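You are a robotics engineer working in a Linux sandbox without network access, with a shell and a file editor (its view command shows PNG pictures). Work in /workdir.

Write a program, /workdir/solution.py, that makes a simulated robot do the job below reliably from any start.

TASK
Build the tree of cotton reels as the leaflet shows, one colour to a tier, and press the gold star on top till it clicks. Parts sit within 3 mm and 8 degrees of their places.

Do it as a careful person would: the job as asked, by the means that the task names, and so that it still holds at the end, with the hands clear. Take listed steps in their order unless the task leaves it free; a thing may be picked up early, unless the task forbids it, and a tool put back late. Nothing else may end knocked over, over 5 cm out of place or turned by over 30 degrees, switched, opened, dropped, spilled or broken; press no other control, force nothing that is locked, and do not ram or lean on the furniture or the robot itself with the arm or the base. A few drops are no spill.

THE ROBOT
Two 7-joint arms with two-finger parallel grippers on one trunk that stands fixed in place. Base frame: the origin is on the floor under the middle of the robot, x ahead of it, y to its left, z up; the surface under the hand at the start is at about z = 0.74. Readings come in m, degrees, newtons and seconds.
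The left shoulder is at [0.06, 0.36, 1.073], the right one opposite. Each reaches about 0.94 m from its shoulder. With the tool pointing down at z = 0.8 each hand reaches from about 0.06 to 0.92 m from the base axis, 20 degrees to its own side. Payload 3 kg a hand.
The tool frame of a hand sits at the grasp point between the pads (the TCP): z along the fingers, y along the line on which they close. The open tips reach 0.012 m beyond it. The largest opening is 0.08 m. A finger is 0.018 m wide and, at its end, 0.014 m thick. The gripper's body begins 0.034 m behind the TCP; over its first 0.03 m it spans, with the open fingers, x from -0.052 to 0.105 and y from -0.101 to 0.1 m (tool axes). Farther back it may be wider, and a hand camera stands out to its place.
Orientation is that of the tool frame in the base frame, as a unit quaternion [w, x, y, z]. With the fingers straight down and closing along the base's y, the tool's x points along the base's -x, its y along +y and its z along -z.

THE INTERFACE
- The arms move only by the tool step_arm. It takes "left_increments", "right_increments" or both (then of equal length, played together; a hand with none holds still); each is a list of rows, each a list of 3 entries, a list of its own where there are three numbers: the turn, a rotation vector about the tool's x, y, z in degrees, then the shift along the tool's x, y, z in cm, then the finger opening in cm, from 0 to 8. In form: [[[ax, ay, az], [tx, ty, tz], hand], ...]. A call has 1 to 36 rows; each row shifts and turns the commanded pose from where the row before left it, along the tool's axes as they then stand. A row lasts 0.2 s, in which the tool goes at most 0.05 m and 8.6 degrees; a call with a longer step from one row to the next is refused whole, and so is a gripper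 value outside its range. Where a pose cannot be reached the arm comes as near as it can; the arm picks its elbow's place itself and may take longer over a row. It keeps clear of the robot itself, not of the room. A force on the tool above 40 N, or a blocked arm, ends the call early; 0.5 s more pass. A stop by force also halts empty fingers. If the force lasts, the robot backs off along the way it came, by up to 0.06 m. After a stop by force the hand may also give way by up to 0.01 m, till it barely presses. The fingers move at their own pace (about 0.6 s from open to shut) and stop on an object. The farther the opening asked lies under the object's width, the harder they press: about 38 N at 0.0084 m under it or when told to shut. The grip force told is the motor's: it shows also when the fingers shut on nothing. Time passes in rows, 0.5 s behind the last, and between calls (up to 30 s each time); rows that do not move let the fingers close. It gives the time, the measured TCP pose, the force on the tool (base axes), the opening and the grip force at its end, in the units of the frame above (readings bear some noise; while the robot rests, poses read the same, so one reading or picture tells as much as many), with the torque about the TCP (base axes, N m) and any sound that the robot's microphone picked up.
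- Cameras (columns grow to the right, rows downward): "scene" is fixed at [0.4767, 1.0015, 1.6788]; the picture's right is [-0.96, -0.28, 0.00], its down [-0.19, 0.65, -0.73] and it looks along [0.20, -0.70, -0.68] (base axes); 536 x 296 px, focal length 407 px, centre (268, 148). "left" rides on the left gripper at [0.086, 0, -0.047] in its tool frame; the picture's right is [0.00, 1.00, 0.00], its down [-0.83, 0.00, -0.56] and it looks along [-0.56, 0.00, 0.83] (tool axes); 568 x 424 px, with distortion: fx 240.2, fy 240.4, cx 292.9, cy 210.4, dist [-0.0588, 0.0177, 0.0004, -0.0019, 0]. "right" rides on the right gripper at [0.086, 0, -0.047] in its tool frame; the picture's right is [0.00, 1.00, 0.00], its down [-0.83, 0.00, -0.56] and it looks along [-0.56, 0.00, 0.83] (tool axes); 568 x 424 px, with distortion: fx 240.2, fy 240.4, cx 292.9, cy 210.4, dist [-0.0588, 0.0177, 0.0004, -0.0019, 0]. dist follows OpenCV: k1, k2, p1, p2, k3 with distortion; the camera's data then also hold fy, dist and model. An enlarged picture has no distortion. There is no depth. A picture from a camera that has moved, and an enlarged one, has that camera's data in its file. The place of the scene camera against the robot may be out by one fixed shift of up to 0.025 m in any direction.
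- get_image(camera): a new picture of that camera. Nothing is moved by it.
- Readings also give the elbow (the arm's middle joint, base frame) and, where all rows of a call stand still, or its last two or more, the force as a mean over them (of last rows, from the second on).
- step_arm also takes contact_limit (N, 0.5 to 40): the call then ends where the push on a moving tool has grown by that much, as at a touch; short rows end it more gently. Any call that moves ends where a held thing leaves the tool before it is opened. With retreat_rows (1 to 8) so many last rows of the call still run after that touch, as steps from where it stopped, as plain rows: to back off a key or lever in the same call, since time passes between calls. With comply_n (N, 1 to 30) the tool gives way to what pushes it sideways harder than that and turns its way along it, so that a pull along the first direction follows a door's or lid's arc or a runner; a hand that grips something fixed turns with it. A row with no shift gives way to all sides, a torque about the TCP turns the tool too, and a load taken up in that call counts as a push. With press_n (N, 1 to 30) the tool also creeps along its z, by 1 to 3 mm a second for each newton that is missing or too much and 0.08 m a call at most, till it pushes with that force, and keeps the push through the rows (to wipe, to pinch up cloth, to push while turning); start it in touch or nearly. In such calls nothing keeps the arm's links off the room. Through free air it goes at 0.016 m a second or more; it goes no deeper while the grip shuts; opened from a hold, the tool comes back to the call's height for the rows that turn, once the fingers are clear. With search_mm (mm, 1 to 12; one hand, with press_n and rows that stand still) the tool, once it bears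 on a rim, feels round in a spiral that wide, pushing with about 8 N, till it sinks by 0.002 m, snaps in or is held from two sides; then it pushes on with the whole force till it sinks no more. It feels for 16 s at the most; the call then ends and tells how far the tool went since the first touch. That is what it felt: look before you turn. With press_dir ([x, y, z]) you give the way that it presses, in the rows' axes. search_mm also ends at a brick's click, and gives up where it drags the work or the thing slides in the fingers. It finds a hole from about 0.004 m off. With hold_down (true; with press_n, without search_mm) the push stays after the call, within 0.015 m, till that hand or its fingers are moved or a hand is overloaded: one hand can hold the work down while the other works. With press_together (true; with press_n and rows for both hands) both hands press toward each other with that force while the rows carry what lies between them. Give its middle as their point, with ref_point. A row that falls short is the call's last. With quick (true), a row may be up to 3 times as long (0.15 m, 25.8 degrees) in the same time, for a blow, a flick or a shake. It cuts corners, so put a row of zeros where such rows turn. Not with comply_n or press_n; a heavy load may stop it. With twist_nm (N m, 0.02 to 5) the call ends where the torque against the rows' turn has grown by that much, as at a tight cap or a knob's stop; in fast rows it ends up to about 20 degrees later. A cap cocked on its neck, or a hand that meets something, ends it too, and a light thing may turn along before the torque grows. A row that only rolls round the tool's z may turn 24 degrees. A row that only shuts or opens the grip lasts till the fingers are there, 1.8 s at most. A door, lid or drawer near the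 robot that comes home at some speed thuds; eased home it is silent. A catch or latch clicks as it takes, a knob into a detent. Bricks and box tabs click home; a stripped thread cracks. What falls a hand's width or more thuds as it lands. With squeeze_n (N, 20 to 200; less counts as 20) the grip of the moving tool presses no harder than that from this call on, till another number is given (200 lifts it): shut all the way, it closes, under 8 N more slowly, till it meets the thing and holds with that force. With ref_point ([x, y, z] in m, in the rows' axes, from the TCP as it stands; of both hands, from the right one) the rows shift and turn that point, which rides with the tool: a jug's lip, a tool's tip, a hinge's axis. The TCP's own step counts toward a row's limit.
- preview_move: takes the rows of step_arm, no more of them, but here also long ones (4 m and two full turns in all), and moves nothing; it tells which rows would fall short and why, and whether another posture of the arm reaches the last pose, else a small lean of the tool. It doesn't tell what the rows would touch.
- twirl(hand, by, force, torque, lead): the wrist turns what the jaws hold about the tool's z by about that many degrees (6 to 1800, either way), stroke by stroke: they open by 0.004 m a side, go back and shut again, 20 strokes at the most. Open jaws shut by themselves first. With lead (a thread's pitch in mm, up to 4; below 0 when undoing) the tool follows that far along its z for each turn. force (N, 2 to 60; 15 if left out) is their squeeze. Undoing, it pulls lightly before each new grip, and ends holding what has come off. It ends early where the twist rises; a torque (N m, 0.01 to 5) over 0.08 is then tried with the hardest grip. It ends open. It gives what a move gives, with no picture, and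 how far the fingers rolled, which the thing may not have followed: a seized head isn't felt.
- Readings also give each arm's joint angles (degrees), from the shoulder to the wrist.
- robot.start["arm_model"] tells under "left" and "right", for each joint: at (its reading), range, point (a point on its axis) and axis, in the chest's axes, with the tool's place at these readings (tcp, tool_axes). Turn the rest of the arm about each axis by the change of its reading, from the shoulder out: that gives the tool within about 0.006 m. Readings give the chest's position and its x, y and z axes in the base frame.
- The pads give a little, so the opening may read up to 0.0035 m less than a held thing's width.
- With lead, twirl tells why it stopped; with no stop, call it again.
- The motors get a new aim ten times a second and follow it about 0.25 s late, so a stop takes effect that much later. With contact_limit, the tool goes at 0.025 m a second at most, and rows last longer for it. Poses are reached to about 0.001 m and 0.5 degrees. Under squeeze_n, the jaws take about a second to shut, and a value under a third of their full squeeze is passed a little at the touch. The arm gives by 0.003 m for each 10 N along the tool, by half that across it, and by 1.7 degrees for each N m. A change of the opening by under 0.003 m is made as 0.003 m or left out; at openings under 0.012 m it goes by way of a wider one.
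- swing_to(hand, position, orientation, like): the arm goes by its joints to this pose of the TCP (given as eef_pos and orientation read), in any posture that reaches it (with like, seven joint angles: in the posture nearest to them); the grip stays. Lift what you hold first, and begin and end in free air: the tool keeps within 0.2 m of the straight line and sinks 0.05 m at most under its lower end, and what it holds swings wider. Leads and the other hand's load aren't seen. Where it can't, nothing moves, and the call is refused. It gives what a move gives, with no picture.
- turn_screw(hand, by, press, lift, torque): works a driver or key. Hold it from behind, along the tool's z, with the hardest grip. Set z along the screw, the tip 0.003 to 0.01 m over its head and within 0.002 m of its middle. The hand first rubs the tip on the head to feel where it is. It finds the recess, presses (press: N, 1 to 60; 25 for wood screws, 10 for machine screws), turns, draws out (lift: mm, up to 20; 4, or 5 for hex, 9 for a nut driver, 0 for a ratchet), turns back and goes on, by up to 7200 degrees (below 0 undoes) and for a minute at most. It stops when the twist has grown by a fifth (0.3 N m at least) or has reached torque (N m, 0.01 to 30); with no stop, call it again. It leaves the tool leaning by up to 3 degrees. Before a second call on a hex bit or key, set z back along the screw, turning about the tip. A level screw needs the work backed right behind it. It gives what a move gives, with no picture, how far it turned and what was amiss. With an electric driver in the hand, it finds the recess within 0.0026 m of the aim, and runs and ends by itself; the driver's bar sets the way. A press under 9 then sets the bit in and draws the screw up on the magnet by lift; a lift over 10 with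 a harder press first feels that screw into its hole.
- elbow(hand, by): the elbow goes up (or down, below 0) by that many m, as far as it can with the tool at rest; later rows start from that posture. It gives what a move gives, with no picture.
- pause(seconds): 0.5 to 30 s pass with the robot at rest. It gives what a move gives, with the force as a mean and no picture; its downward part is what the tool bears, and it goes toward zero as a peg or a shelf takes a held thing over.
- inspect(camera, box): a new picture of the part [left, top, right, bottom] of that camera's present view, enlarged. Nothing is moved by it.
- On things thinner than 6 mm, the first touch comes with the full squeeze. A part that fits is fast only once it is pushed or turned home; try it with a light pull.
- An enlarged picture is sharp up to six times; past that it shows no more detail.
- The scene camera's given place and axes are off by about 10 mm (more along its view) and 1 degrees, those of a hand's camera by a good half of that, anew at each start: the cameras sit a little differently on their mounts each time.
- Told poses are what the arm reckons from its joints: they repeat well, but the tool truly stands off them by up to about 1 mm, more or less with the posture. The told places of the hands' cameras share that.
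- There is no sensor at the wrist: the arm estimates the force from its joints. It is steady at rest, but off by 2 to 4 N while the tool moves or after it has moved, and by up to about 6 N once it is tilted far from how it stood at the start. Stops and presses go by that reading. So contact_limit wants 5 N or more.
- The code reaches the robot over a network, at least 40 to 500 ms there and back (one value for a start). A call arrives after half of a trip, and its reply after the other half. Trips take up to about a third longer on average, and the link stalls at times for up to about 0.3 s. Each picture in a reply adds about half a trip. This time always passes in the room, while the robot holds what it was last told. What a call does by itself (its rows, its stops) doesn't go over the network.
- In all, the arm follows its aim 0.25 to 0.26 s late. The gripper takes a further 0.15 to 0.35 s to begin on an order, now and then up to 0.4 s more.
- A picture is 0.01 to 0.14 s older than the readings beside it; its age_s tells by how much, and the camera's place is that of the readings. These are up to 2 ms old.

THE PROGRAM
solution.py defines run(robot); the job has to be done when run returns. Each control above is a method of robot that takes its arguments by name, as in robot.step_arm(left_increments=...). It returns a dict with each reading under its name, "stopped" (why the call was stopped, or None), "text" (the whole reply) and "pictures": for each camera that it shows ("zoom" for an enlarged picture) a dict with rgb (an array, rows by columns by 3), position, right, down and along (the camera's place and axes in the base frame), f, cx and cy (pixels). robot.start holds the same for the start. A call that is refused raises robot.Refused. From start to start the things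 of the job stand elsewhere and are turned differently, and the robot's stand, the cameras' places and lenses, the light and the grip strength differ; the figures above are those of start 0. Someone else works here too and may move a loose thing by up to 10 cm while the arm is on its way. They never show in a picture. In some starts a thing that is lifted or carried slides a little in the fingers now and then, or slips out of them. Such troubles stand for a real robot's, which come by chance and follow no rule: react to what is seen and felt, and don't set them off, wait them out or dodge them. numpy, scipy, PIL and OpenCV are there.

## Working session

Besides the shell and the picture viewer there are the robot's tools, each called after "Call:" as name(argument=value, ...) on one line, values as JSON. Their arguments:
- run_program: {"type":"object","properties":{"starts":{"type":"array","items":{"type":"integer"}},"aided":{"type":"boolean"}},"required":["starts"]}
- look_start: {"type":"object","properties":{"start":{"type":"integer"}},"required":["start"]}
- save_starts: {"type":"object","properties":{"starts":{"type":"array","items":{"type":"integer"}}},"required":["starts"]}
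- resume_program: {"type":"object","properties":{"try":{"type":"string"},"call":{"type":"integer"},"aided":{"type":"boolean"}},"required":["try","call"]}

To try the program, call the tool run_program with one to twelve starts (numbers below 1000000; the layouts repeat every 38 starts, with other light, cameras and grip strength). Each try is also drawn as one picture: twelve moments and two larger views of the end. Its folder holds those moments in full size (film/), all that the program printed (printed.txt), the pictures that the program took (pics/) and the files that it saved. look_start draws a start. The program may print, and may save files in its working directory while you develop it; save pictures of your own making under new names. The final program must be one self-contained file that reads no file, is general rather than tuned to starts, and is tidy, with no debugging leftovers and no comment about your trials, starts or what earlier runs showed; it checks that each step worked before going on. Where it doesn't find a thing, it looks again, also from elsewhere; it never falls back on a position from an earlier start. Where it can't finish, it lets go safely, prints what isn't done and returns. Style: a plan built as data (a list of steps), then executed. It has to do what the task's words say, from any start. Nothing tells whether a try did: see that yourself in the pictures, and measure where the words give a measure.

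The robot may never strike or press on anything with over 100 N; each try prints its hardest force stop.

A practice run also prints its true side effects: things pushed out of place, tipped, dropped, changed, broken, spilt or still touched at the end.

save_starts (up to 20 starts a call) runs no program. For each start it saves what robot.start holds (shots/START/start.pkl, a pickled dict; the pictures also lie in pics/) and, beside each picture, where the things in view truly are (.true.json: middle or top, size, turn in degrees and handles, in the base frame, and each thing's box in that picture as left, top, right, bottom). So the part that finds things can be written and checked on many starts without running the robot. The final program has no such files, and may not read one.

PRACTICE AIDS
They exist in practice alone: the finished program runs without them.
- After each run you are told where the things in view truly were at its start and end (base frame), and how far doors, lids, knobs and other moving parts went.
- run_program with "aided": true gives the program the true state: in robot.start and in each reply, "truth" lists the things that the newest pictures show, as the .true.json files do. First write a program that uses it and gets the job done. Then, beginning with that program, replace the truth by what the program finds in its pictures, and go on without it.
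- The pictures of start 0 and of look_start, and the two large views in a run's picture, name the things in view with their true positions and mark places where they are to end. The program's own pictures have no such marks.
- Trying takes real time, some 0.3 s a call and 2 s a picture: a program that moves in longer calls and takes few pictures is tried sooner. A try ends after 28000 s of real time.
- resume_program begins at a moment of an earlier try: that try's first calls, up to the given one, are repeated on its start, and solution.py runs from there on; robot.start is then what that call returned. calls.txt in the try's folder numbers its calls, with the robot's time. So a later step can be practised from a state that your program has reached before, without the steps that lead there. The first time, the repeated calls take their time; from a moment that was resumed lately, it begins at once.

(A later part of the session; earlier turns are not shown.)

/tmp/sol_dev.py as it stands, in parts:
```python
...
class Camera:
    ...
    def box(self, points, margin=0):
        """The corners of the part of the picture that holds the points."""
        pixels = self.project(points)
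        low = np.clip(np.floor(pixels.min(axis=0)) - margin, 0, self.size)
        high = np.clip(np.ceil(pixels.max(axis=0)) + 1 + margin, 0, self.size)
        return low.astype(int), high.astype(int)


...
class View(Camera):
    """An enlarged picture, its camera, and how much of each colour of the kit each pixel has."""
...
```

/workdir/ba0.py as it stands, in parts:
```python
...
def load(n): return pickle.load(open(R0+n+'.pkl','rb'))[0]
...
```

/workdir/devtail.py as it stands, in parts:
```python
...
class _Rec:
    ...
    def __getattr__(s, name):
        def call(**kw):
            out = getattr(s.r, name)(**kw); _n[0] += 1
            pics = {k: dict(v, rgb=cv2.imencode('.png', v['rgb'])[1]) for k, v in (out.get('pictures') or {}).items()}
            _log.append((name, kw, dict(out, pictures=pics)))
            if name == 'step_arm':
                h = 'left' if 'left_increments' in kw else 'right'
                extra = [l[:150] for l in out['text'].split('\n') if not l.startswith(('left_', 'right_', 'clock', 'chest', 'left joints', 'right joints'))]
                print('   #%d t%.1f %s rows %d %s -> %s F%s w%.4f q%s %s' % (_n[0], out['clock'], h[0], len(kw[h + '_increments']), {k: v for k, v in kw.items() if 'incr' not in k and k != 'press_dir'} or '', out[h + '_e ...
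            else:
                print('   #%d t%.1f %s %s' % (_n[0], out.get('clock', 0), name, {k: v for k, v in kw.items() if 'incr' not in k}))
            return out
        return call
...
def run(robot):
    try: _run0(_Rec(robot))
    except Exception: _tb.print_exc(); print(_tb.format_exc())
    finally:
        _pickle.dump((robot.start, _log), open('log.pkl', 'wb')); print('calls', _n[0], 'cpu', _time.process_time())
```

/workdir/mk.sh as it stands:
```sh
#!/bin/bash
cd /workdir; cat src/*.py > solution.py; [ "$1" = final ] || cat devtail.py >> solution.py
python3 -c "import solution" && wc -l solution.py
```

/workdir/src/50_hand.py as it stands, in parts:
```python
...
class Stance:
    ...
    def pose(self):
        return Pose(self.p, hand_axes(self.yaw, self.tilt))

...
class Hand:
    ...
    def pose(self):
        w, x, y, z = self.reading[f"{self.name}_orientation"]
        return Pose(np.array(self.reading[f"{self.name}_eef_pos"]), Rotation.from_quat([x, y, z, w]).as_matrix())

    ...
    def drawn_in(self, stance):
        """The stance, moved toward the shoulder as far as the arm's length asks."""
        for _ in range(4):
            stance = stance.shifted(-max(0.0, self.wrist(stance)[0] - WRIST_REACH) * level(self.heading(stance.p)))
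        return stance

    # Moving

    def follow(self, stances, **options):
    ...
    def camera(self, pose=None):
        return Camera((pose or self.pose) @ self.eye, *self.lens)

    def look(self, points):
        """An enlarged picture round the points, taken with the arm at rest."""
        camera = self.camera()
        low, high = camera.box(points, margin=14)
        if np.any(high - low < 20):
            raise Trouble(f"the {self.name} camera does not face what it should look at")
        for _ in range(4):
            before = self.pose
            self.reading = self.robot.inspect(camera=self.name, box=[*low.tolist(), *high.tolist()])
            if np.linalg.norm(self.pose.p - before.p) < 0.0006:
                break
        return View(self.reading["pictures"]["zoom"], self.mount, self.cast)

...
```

Call:
run_program(starts=[0])

```text
start 0: the program ran to its end; ended at 6 s after 3 calls; force stops 0; side effects: none; picture: runs/010_start0/film.png
truly, at the start (base frame, m): tree base middle [0.747, 0.12, 0.779], turned -90.0 degrees; green cotton reel middle [0.596, 0.406, 0.762], turned -48.0 degrees; green cotton reel middle [0.599, 0.329, 0.762], turned -31.0 degrees; green cotton reel middle [0.598, 0.182, 0.762], turned 24.0 degrees; green cotton reel middle [0.672, 0.399, 0.762], turned 56.0 degrees; green cotton reel middle [0.679, 0.333, 0.762], turned 87.0 degrees; green cotton reel middle [0.599, 0.254, 0.762], turned 155.0 degrees; green cotton reel middle [0.734, 0.387, 0.762], turned 168.0 degrees; large round tier middle [0.869, 0.325, 0.772], turned -67.0 degrees; red cotton reel middle [0.625, -0.202, 0.762], turned -94.0 degrees; red cotton reel middle [0.604, -0.118, 0.762], turned -91.0 degrees; red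 cotton reel middle [0.599, 0.052, 0.762], turned -26.0 degrees; red cotton reel middle [0.657, -0.153, 0.762], turned -2.0 degrees; red cotton reel middle [0.598, -0.02, 0.762], turned 53.0 degrees; small round tier middle [0.878, -0.033, 0.772], turned -76.0 degrees; white cotton reel middle [0.773, -0.083, 0.762], turned 122.0 degrees
truly, at the end (base frame, m): tree base middle [0.747, 0.12, 0.779], turned -90.0 degrees; green cotton reel middle [0.596, 0.406, 0.762], turned -48.0 degrees; green cotton reel middle [0.599, 0.329, 0.762], turned -31.0 degrees; green cotton reel middle [0.598, 0.182, 0.762], turned 24.0 degrees; green cotton reel middle [0.672, 0.399, 0.762], turned 56.0 degrees; green cotton reel middle [0.679, 0.333, 0.762], turned 87.0 degrees; green cotton reel middle [0.599, 0.254, 0.762], turned 155.0 degrees; green cotton reel middle [0.734, 0.387, 0.762], turned 168.0 degrees; large round tier middle [0.869, 0.325, 0.772], turned -67.0 degrees; red cotton reel middle [0.625, -0.202, 0.762], turned -94.0 degrees; red cotton reel middle [0.604, -0.118, 0.762], turned -91.0 degrees; red cotton reel middle [0.599, 0.052, 0.762], turned -26.0 degrees; red cotton reel middle [0.657, -0.153, 0.762], turned -2.0 degrees; red cotton reel middle [0.598, -0.02, 0.762], turned 53.0 degrees; small round tier middle [0.878, -0.033, 0.772], turned -76.0 degrees; white cotton reel middle [0.773, -0.083, 0.762], turned 122.0 degrees
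-> [0.7311, 0.2795, 0.9563] F[-1.1, 0.6, 0.1] w0.0800 q[4, 43, 4, 69, 0, 88, 7] 
   #3 t0.0 inspect {'camera': 'left', 'box': [27, 0, 553, 412]}
Traceback (most recent call last):
  File "solution.py", line 1458, in run
    try: _run0(_Rec(robot))
         ~~~~~^^^^^^^^^^^^^
  File "solution.py", line 1388, in run
    step.action(builder, *step.details)
    ~~~~~~~~~~~^^^^^^^^^^^^^^^^^^^^^^^^
  File "solution.py", line 1111, in get_bearings
    scene.find_base()
    ~~~~~~~~~~~~~~~^^
  File "solution.py", line 961, in find_base
    for view, hand, centre in self.sweep(swing):
                              ~~~~~~~~~~^^^^^^^
  File "solution.py", line 955, in sweep
    yield self.view_of(hand, centre, 0.3, SWEEP_DISTANCE, swing - hand.heading(centre)), hand, centre
          ~~~~~~~~~~~~^^^^^^^^^^^^^^^^^^^^^^^^^^^^^^^^^^^^^^^^^^^^^^^^^^^^^^^^^^^^^^^^^
  File "solution.py", line 949, in view_of
    return hand.look(centre + circle(radius))
           ~~~~~~~~~^^^^^^^^^^^^^^^^^^^^^^^^^
  File "solution.py", line 745, in look
    if np.linalg.norm(self.pose.p - before.p) < 0.0006:
                      ^^^^^^^^^
  File "solution.py", line 621, in pose
    w, x, y, z = self.reading[f"{self.name}_orientation"]
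                 ~~~~~~~~~~~~^^^^^^^^^^^^^^^^^^^^^^^^^^^^
KeyError: 'left_orientation'
Traceback (most recent call last):
  File "solution.py", line 1458, in run
    try: _run0(_Rec(robot))
         ~~~~~^^^^^^^^^^^^^
  File "solution.py", line 1388, in run
    step.action(builder, *step.details)
    ~~~~~~~~~~~^^^^^^^^^^^^^^^^^^^^^^^^
  File "solution.py", line 1111, in get_bearings
    scene.find_base()
    ~~~~~~~~~~~~~~~^^
  File "solution.py", line 961, in find_base
    for view, hand, centre in self.sweep(swing):
                              ~~~~~~~~~~^^^^^^^
  File "solution.py", line 955, in sweep
    yield self.view_of(hand, centre, 0.3, SWEEP_DISTANCE, swing - hand.heading(centre)), hand, centre
          ~~~~~~~~~~~~^^^^^^^^^^^^^^^^^^^^^^^^^^^^^^^^^^^^^^^^^^^^^^^^^^^^^^^^^^^^^^^^^
  File "solution.py", line 949, in view_of
    return hand.look(centre + circle(radius))
           ~~~~~~~~~^^^^^^^^^^^^^^^^^^^^^^^^^
  File "solution.py", line 745, in look
    if np.linalg.norm(self.pose.p - before.p) < 0.0006:
                      ^^^^^^^^^
  File "solution.py", line 621, in pose
    w, x, y, z = self.reading[f"{self.name}_orientation"]
                 ~~~~~~~~~~~~^^^^^^^^^^^^^^^^^^^^^^^^^^^^
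KeyError: 'left_orientation'

calls 3 cpu 0.404627293
```

```bash
cd /workdir && cat >> dev.py <<'EOF'
def sub(p,a,b):
    p=glob.glob(f'/workdir/src/{p}*')[0] if p[:2].isdigit() else p
    s=open(p).read();assert s.count(a)==1,(p,a,s.count(a));open(p,'w').write(s.replace(a,b))
def log(run):
    st,L=pickle.load(open(glob.glob(f'/workdir/runs/{run:03d}_*')[0]+'/log.pkl','rb'));return st,[None]+L
def pic(L,n):
    p=next(iter(L[n][2]['pictures'].values()));return dict(p,rgb=cv2.imdecode(p['rgb'],1))
EOF
python3 - <<'EOF'
from dev import *
sub('50','''        camera = self.camera()
        low, high = camera.box(points, margin=14)
''','''        for _ in range(4):
            before, self.reading = self.pose, self.robot.pause(seconds=0.5)
            if np.linalg.norm(self.pose.p - before.p) < 0.0008:
                break
        low, high = self.camera().box(points, margin=14)
''')
sub('50','''        for _ in range(4):
            before = self.pose
            self.reading = self.robot.inspect(camera=self.name, box=[*low.tolist(), *high.tolist()])
            if np.linalg.norm(self.pose.p - before.p) < 0.0006:
                break
        return View(self.reading["pictures"]["zoom"], self.mount, self.cast)''','''        reply = self.robot.inspect(camera=self.name, box=[*low.tolist(), *high.tolist()])
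        return View(reply["pictures"]["zoom"], self.mount, self.cast)''')
sub('/workdir/devtail.py',"            else:\n                print('   #%d t%.1f %s %s'","            elif name != 'pause':\n                print('   #%d t%.1f %s %s'")
sub('/workdir/devtail.py',"_tb.print_exc(); ","")
st,L=log(10);print(L[3][2].keys(),L[3][2]['text'])
EOF
./mk.sh; wc -l src/*
```

```text
dict_keys(['stopped', 'text', '0.97 times; it has an f, cx and cy of its own', 'pictures']) 0.97 times; it has an f, cx and cy of its own
1460 solution.py
   87 src/10_head.py
  148 src/20_parts.py
  191 src/30_vision.py
  102 src/40_search.py
  230 src/50_hand.py
  132 src/60_planning.py
  195 src/70_scene.py
  310 src/80_job.py
 1395 total
```

Call:
run_program(starts=[0])

```text
start 0: the program ran to its end; ended at 1053 s after 686 calls; force stops 0; side effects: none; picture: runs/011_start0/film.png
truly, at the start (base frame, m): tree base middle [0.747, 0.12, 0.779], turned -90.0 degrees; green cotton reel middle [0.596, 0.406, 0.762], turned -48.0 degrees; green cotton reel middle [0.599, 0.329, 0.762], turned -31.0 degrees; green cotton reel middle [0.598, 0.182, 0.762], turned 24.0 degrees; green cotton reel middle [0.672, 0.399, 0.762], turned 56.0 degrees; green cotton reel middle [0.679, 0.333, 0.762], turned 87.0 degrees; green cotton reel middle [0.599, 0.254, 0.762], turned 155.0 degrees; green cotton reel middle [0.734, 0.387, 0.762], turned 168.0 degrees; large round tier middle [0.869, 0.325, 0.772], turned -67.0 degrees; red cotton reel middle [0.625, -0.202, 0.762], turned -94.0 degrees; red cotton reel middle [0.604, -0.118, 0.762], turned -91.0 degrees; red cotton reel middle [0.599, 0.052, 0.762], turned -26.0 degrees; red cotton reel middle [0.657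, -0.153, 0.762], turned -2.0 degrees; red cotton reel middle [0.598, -0.02, 0.762], turned 53.0 degrees; small round tier middle [0.878, -0.033, 0.772], turned -76.0 degrees; white cotton reel middle [0.773, -0.083, 0.762], turned 122.0 degrees
truly, at the end (base frame, m): tree base middle [0.743, 0.122, 0.779], turned -90.0 degrees; green cotton reel middle [0.667, 0.123, 0.784], turned -122.0 degrees; green cotton reel middle [0.696, 0.182, 0.784], turned -15.0 degrees; green cotton reel middle [0.812, 0.155, 0.784], turned 54.0 degrees; green cotton reel middle [0.759, 0.049, 0.784], turned 11.0 degrees; green cotton reel middle [0.761, 0.196, 0.784], turned 85.0 degrees; green cotton reel middle [0.811, 0.089, 0.784], turned 154.0 degrees; green cotton reel middle [0.695, 0.064, 0.784], turned 152.0 degrees; large round tier middle [0.743, 0.122, 0.839], turned -91.0 degrees; red cotton reel middle [0.687, 0.123, 0.837], turned -48.0 degrees; red cotton reel middle [0.727, 0.176, 0.837], turned -92.0 degrees; red cotton reel middle [0.789, 0.154, 0.837], turned -76.0 degrees; red cotton reel middle [0.724, 0.069, 0.837], turned -2.0 degrees; red cotton reel middle [0.787, 0.089, 0.837], turned 22.0 degrees; small round tier middle [0.743, 0.122, 0.891], turned -89.0 degrees; white cotton reel middle [0.761, 0.154, 0.889], turned 60.0 degrees
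-> [0.6113, 0.0193, 0.7871] F[0.8, -0.2, -1.0] w0.0574 q[-110, -53, 137, 100, 48, 47, 3] 
   #671 t0.0 inspect {'camera': 'left', 'box': [197, 172, 386, 411]}
 look_at(left <star [0.6109 0.0196 0.7408] y-0.7 l0.0>) = Fit([0.6106 0.0193 0.7411] y-0.3 l0.1 s0.68)  [0.1s]
 pick() = None <star [ 0.0007 -0.0001  0.046 ] y179.7 l179.9> [0.3s]
 sight() = St([0.743  0.1232 0.9895] y-0.5 t0.1)  [0.0s]
   #672 t1033.4 l rows 16  -> [0.7433, 0.1246, 0.991] F[-1.2, 0.0, -1.0] w0.0574 q[-126, -48, 128, 77, 38, 73, 0] 
   #674 t0.0 inspect {'camera': 'left', 'box': [196, 165, 385, 411]}
 check_grip(left) = None scores [0.61, 0.65, 0.51, 0.43, 0.61, 0.49, 0.61, 0.35, 0.24, 0.35, 0.6, 0.36] held <star [ 0.0007 -0.0002  0.0461] y179.7 l179.8> [1.3s]
   #676 t0.0 inspect {'camera': 'left', 'box': [204, 85, 376, 247]}
 follow_disc(left <small tier [0.7428 0.1224 0.8605] y1.0 l0.0>) = True Fit([0.7428 0.1224 0.8599] y1.0 l0.0 s0.89) [0.3s]
 take_aim(left <small tier [0.7428 0.1224 0.8605] y1.0 l0.0> -1) = St([0.7434 0.1226 0.9596] y-0.5 t0.1)  [1.7s]
   #677 t1039.6 l rows 5  -> [0.7444, 0.1237, 0.9909] F[-2.4, 0.2, -1.8] w0.0574 q[-126, -48, 128, 77, 38, 73, 0] 
   #678 t1040.9 l rows 3 {'contact_limit': 10.0} -> [0.745, 0.1239, 0.977] F[-0.3, 0.9, 1.2] w0.0574 q[-126, -49, 128, 77, 39, 72, 0] 
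   #679 t1041.8 l rows 1  -> [0.7433, 0.1223, 0.9774] F[-0.8, -0.7, -1.7] w0.0574 q[-126, -49, 128, 78, 38, 72, 0] 
   #680 t1044.3 l rows 8 {'contact_limit': 7.0} -> [0.7434, 0.1226, 0.9589] F[0.3, 0.5, -1.7] w0.0574 q[-125, -50, 128, 79, 40, 70, -1] ['heard: snap', "stopped in row 8 (left hand): the force on the tool changed by as much as was asked; the commanded pose now lies on the row's line, as far along as th"]
   #681 t1045.2 l rows 1  -> [0.7433, 0.1226, 0.9596] F[0.2, 0.4, -1.5] w0.0574 q[-125, -50, 128, 79, 40, 70, -1] 
   #682 t1046.5 l rows 2  -> [0.7434, 0.1226, 0.9597] F[0.1, 0.1, -0.3] w0.0674 q[-125, -50, 128, 79, 40, 70, -1] 
   #683 t1047.4 l rows 1  -> [0.7436, 0.1223, 0.9892] F[-1.2, -1.1, -0.9] w0.0674 q[-125, -48, 127, 77, 39, 73, 0] 
   #685 t0.0 inspect {'camera': 'left', 'box': [215, 145, 369, 326]}
 look_at(left <star [0.7428 0.1224 0.9135] y-0.3 l0.0>) = Fit([0.7422 0.1222 0.9131] y-0.6 l0.0 s0.68)  [0.2s]
Done: put the star on the post of the small tier
Done: press the star till it clicks
   #686 t1052.7 l rows 15  -> [0.4399, 0.3802, 1.052] F[0.2, -0.4, -2.2] w0.0674 q[-50, -39, 44, 149, 29, 65, -27] 
Done: take the hands clear
calls 686 cpu 55.830950868
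```

View /workdir/runs/011_start0/film.png

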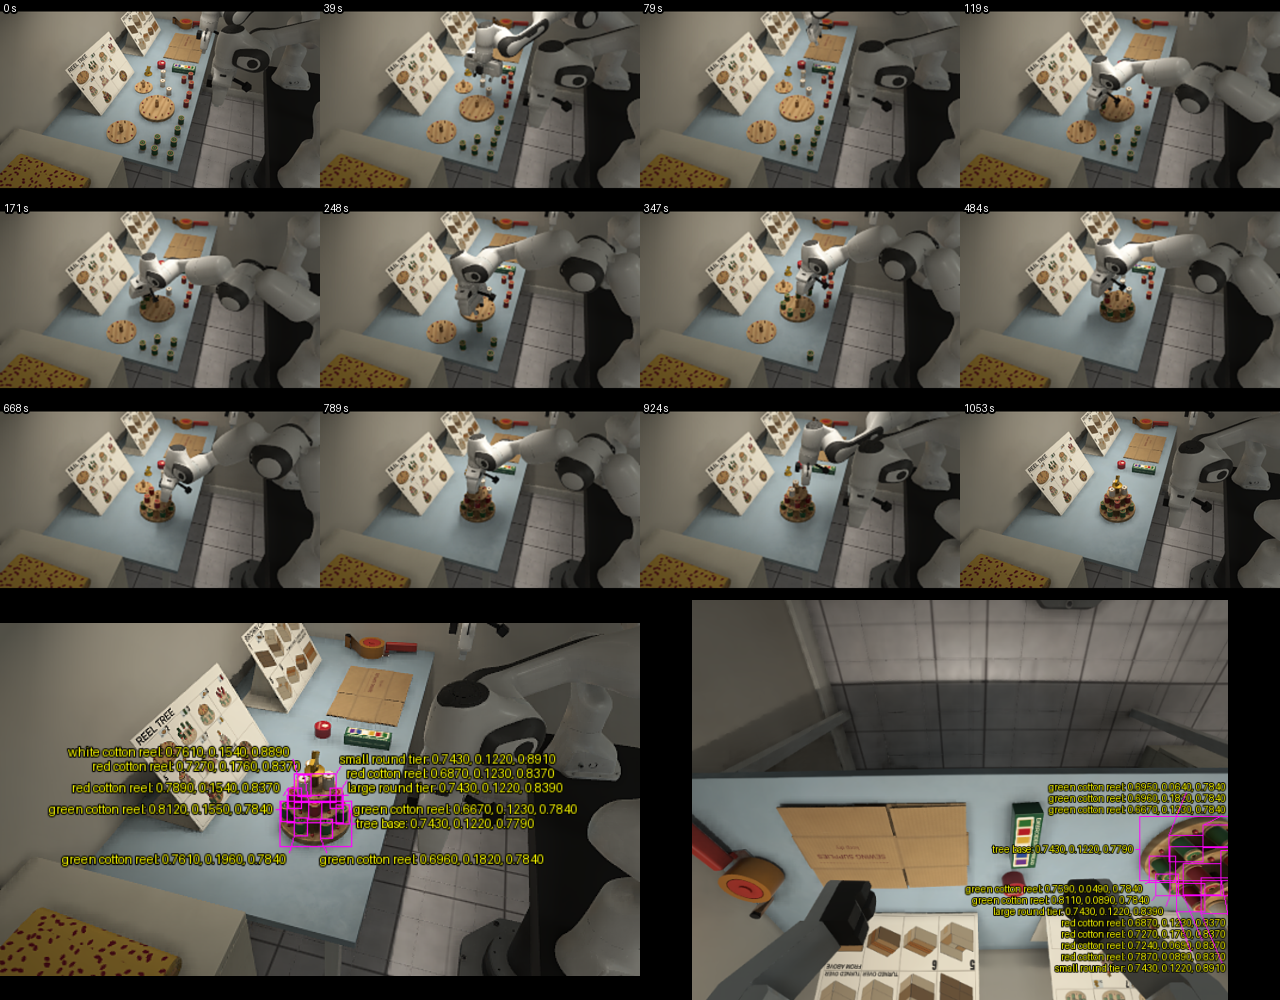

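```bash
cd /workdir; cut -c1-250 runs/011_start0/printed.txt | grep -v "^   #" | cut -c1-200 | head -70; ls runs/011_start0
```

```text
 find_parts() = [<base [0.7456 0.1224 0.738 ] y0.2 l0.4>]  [0.5s]
 find_parts() = [<base [0.7462 0.1236 0.7398] y0.2 l0.5>]  [0.1s]
 find_parts() = [<base [0.7438 0.122  0.7398] y0.3 l0.4>]  [0.1s]
 find_parts() = [<base [0.746  0.1234 0.7392] y0.4 l0.4>]  [0.1s]
 find_parts() = [<base [0.7487 0.1232 0.7399] y0.3 l0.5>]  [0.1s]
 solve_mount() = [[-0.001  -0.0005  0.0015 -0.4541 -0.4397  0.017 ], [0.7468 0.1201 0.7396] y0.1 l0.0, 0.0002459]  [0.0s]
 calibrate(left) = None (array([-0.001 , -0.0005,  0.0015, -0.4541, -0.4397,  0.017 ]), array([0.0243, 0.0099])) [0.8s]
 find_parts() = [<base [0.7422 0.1202 0.7442] y0.4 l0.6>]  [0.1s]
 find_parts() = [<base [0.744  0.117  0.7441] y0.4 l0.6>]  [0.1s]
 find_parts() = [<base [0.7412 0.1196 0.7434] y0.4 l0.5>]  [0.1s]
 find_parts() = [<base [0.7427 0.1235 0.7436] y0.4 l0.5>]  [0.1s]
 solve_mount() = [[-0.0014  0.0031  0.006   0.4402 -0.0915  0.066 ], [0.7465 0.121  0.7405] y0.3 l0.0, 0.000224]  [0.0s]
 calibrate(right) = None (array([-0.0014,  0.0031,  0.006 ,  0.4402, -0.0915,  0.066 ]), array([-0.0087,  0.0209])) [0.9s]
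 find_parts() = [<green reel [0.5952 0.4064 0.7404] y4.4 l0.1>, <green reel [0.599  0.3289 0.7404] y3.8 l0.0>, <green reel [0.6713 0.3996 0.7404] y3.1 l0.0>, <green reel [0.5975 0.1819 0.7404] y4.0 l0
 find_parts() = [<green reel [0.597  0.182  0.7404] y3.2 l0.0>, <red reel [ 0.5975 -0.0199  0.7404] y-1.7 l0.0>, <red reel [0.5987 0.0519 0.7404] y1.6 l0.0>, <green reel [0.5981 0.254  0.7404] y3.3 l0
 find_parts() = [<red reel [ 0.5973 -0.0189  0.7404] y2.1 l0.0>, <red reel [0.5981 0.0532 0.7404] y-1.8 l0.0>, <red reel [ 0.6042 -0.1168  0.7404] y1.8 l0.0>, <red reel [ 0.6253 -0.2008  0.7404] y2.1 
 find_parts() = [<red reel [ 0.6033 -0.1165  0.7404] y-1.5 l0.1>, <red reel [ 0.6563 -0.1514  0.7404] y2.2 l0.0>, <red reel [ 0.6244 -0.2009  0.7404] y3.0 l0.0>, <white reel [ 0.796  -0.1729  0.7404] 
 survey() = None ('[<green reel [0.5952 0.4064 0.7404] y4.4 l0.1>, <green reel [0.6713 0.3996 0.7404] y3.1 l0.0>, <green reel [0.7334 0.3874 0.7404] y1.1 l0.0>, <green reel [0.5984 0.3297 0.7404] y-1.
Done: find the base and the parts
 find_parts() = [<green reel [0.5973 0.1821 0.7403] y1.6 l0.0>, <green reel [0.5984 0.254  0.7404] y1.1 l0.0>, <red reel [0.599  0.0518 0.7403] y-1.5 l0.0>]  [0.2s]
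 choose_carry(green reel [0.8148 0.1543 0.7625] y0.3 l0.0) = Carry(0.79 left <green reel [0.5973 0.1821 0.7403] y1.6 l0.0> St([0.5972 0.1821 0.7733] y-45.0 t0.0) -> [0.8148 0.1543 0.7625] y0.3 l0.0)  
 look_at(left <green reel [0.5973 0.1821 0.7403] y1.6 l0.0>) = Fit([0.5979 0.1817 0.7394] y4.5 l0.1 s0.94)  [0.1s]
 look_at(left <green reel [0.5979 0.1817 0.7394] y4.5 l0.1>) = Fit([0.5984 0.1817 0.7395] y5.7 l0.1 s0.97)  [0.1s]
 pick() = None <green reel [0.0005 0.     0.0338] y129.2 l179.9> [0.3s]
 sight() = St([0.8153 0.1542 0.8514] y-15.0 t-0.0)  [0.0s]
 check_grip(left) = None scores [0.88, 0.9] held <green reel [ 0.0005 -0.      0.0338] y129.6 l179.9> [0.2s]
 follow_disc(left <base [0.7466 0.1199 0.7405] y0.1 l0.0>) = True Fit([0.7466 0.1199 0.7394] y0.1 l0.1 s0.90) [0.1s]
 take_aim(left <base [0.7466 0.1199 0.7405] y0.1 l0.0> 4) = St([0.8156 0.1529 0.7963] y-15.0 t-0.1)  [0.5s]
 look_at(left <green reel [0.815  0.153  0.7625] y35.6 l0.0>) = Fit([0.8155 0.1534 0.7614] y36.1 l0.1 s0.85)  [0.1s]
Done: put green reel 1 of 7 on the base
 find_parts() = [<green reel [0.599  0.3293 0.7403] y0.2 l0.0>, <green reel [0.5985 0.2542 0.7403] y1.6 l0.0>, <green reel [0.7335 0.3878 0.7403] y1.7 l0.0>, <green reel [0.679  0.3336 0.7403] y1.8 l0
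 choose_carry(green reel [0.8151 0.0871 0.7625] y0.1 l0.0) = Carry(1.31 left <green reel [0.5985 0.2542 0.7403] y1.6 l0.0> St([0.5985 0.2542 0.7733] y-45.0 t8.0) -> [0.8151 0.0871 0.7625] y0.1 l0.0)  
 look_at(left <green reel [0.5985 0.2542 0.7403] y1.6 l0.0>) = Fit([0.599  0.2535 0.7394] y2.9 l0.1 s0.90)  [0.1s]
 look_at(left <green reel [0.599  0.2535 0.7394] y2.9 l0.1>) = Fit([0.5995 0.2536 0.7396] y0.6 l0.1 s0.90)  [0.1s]
 pick() = None <green reel [0.0041 0.0002 0.0337] y134.1 l172.1> [0.3s]
 sight() = St([0.8146 0.0873 0.8514] y-45.0 t7.9)  [0.0s]
 check_grip(left) = None scores [0.87, 0.88] held <green reel [0.004  0.0001 0.0337] y134.1 l172.0> [0.2s]
 follow_disc(left <base [0.7465 0.1201 0.7405] y0.3 l0.0>) = True Fit([0.7465 0.1201 0.7396] y0.3 l0.1 s0.94) [0.1s]
 take_aim(left <base [0.7465 0.1201 0.7405] y0.3 l0.0> 3) = St([0.8145 0.0879 0.7964] y-45.0 t8.0)  [0.5s]
 sight() = St([0.8145 0.0879 0.8514] y-45.0 t8.0)  [0.0s]
 check_grip(left) = None scores [0.85, 0.86] held <green reel [0.0041 0.     0.0337] y134.1 l172.0> [0.2s]
 follow_disc(left <base [0.7456 0.1207 0.7405] y0.4 l0.0>) = True Fit([0.7456 0.1207 0.7394] y0.4 l0.1 s0.95) [0.1s]
 take_aim(left <base [0.7456 0.1207 0.7405] y0.4 l0.0> 3) = St([0.8138 0.0887 0.7964] y-45.0 t8.0)  [0.4s]
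 look_at(left <green reel [0.8144 0.0883 0.7625] y0.6 l0.0>) = Fit([0.8136 0.0888 0.7615] y-1.1 l0.0 s0.81)  [0.1s]
Done: put green reel 2 of 7 on the base
 find_parts() = [<green reel [0.6714 0.3998 0.7403] y-1.4 l0.0>, <green reel [0.599  0.3293 0.7404] y-0.5 l0.0>, <green reel [0.5953 0.4065 0.7404] y1.7 l0.1>, <green reel [0.6786 0.3339 0.7404] y1.3 
 choose_carry(green reel [0.7631 0.0468 0.7625] y0.4 l0.0) = Carry(0.68 left <green reel [0.6786 0.3339 0.7404] y1.3 l0.0> St([0.6785 0.3339 0.7734] y45.0 t0.0) -> [0.7631 0.0468 0.7625] y0.4 l0.0)  [
 look_at(left <green reel [0.6786 0.3339 0.7404] y1.3 l0.0>) = Fit([0.6791 0.3339 0.7397] y1.2 l0.1 s0.96)  [0.1s]
Trying again: the fingers have not closed on the green reel
 find_parts() = [<green reel [0.5955 0.4066 0.7403] y2.3 l0.0>, <green reel [0.5992 0.3292 0.7404] y-0.7 l0.0>, <green reel [0.6717 0.3998 0.7402] y-0.7 l0.1>, <green reel [0.7339 0.3875 0.7402] y-1.2
 choose_carry(green reel [0.7631 0.0468 0.7625] y0.4 l0.0) = Carry(0.46 left <green reel [0.6717 0.3998 0.7402] y-0.7 l0.1> St([0.6716 0.3998 0.7732] y30.0 t0.0) -> [0.7631 0.0468 0.7625] y0.4 l0.0)  
 look_at(left <green reel [0.6717 0.3998 0.7402] y-0.7 l0.1>) = Fit([0.6722 0.3999 0.7395] y-0.2 l0.1 s0.98)  [0.1s]
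 look_at(left <green reel [0.6722 0.3999 0.7395] y-0.2 l0.1>) = Fit([0.6721 0.4002 0.7397] y1.6 l0.1 s0.99)  [0.1s]
 pick() = None <green reel [0.0002 0.0003 0.0333] y-151.6 l179.8> [0.3s]
 sight() = St([0.7634 0.0465 0.8509] y0.0 t-0.2)  [0.0s]
 check_grip(left) = None scores [0.93, 0.94] held <green reel [0.0002 0.0001 0.0334] y-151.6 l179.8> [0.2s]
 follow_disc(left <base [0.7448 0.1214 0.7405] y0.4 l0.0>) = True Fit([0.7448 0.1214 0.7397] y0.4 l0.0 s0.89) [0.1s]
 sight() = St([0.7624 0.0473 0.8509] y-15.0 t-0.2)  [0.0s]
 check_grip(left) = None scores [0.88, 0.88] held <green reel [ 0.0003 -0.      0.0335] y-151.5 l179.8> [0.2s]
 follow_disc(left <base [0.7446 0.1213 0.7405] y0.4 l0.0>) = True Fit([0.7446 0.1213 0.7394] y0.4 l0.1 s0.89) [0.2s]
 take_aim(left <base [0.7446 0.1213 0.7405] y0.4 l0.0> 2) = St([0.7624 0.0472 0.796 ] y-15.0 t-0.2)  [1.0s]
 look_at(left <green reel [0.762  0.0473 0.7625] y-43.3 l0.0>) = Fit([0.7614 0.0476 0.7614] y-42.0 l0.1 s0.90)  [0.1s]
Done: put green reel 3 of 7 on the base
 find_parts() = [<green reel [0.5989 0.3289 0.7403] y0.7 l0.0>, <green reel [0.6895 0.2615 0.7403] y-2.8 l0.0>, <green reel [0.7334 0.3874 0.7403] y-3.2 l0.1>]  [0.2s]
 choose_carry(green reel [0.761  0.1955 0.7625] y0.4 l0.0) = Carry(0.05 left <green reel [0.6895 0.2615 0.7403] y-2.8 l0.0> St([0.6895 0.2615 0.7733] y-15.0 t0.0) -> [0.761  0.1955 0.7625] y0.4 l0.0) 
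 look_at(left <green reel [0.6895 0.2615 0.7403] y-2.8 l0.0>) = Fit([0.6904 0.2613 0.7395] y-1.6 l0.1 s0.94)  [0.1s]
 look_at(left <green reel [0.6904 0.2613 0.7395] y-1.6 l0.1>) = Fit([0.6905 0.2612 0.7397] y-2.5 l0.1 s0.97)  [0.1s]
 pick() = None <green reel [-0.0004  0.0003  0.0333] y167.7 l179.7> [0.3s]
 sight() = St([0.7607 0.1952 0.8509] y-15.0 t-0.3)  [0.0s]
 check_grip(left) = None scores [0.91, 0.9] held <green reel [-0.0003  0.0003  0.0334] y167.7 l179.7> [0.2s]
bare43.png
calls.txt
film
film.png
log.pkl
pics
printed.txt
solution.py
```

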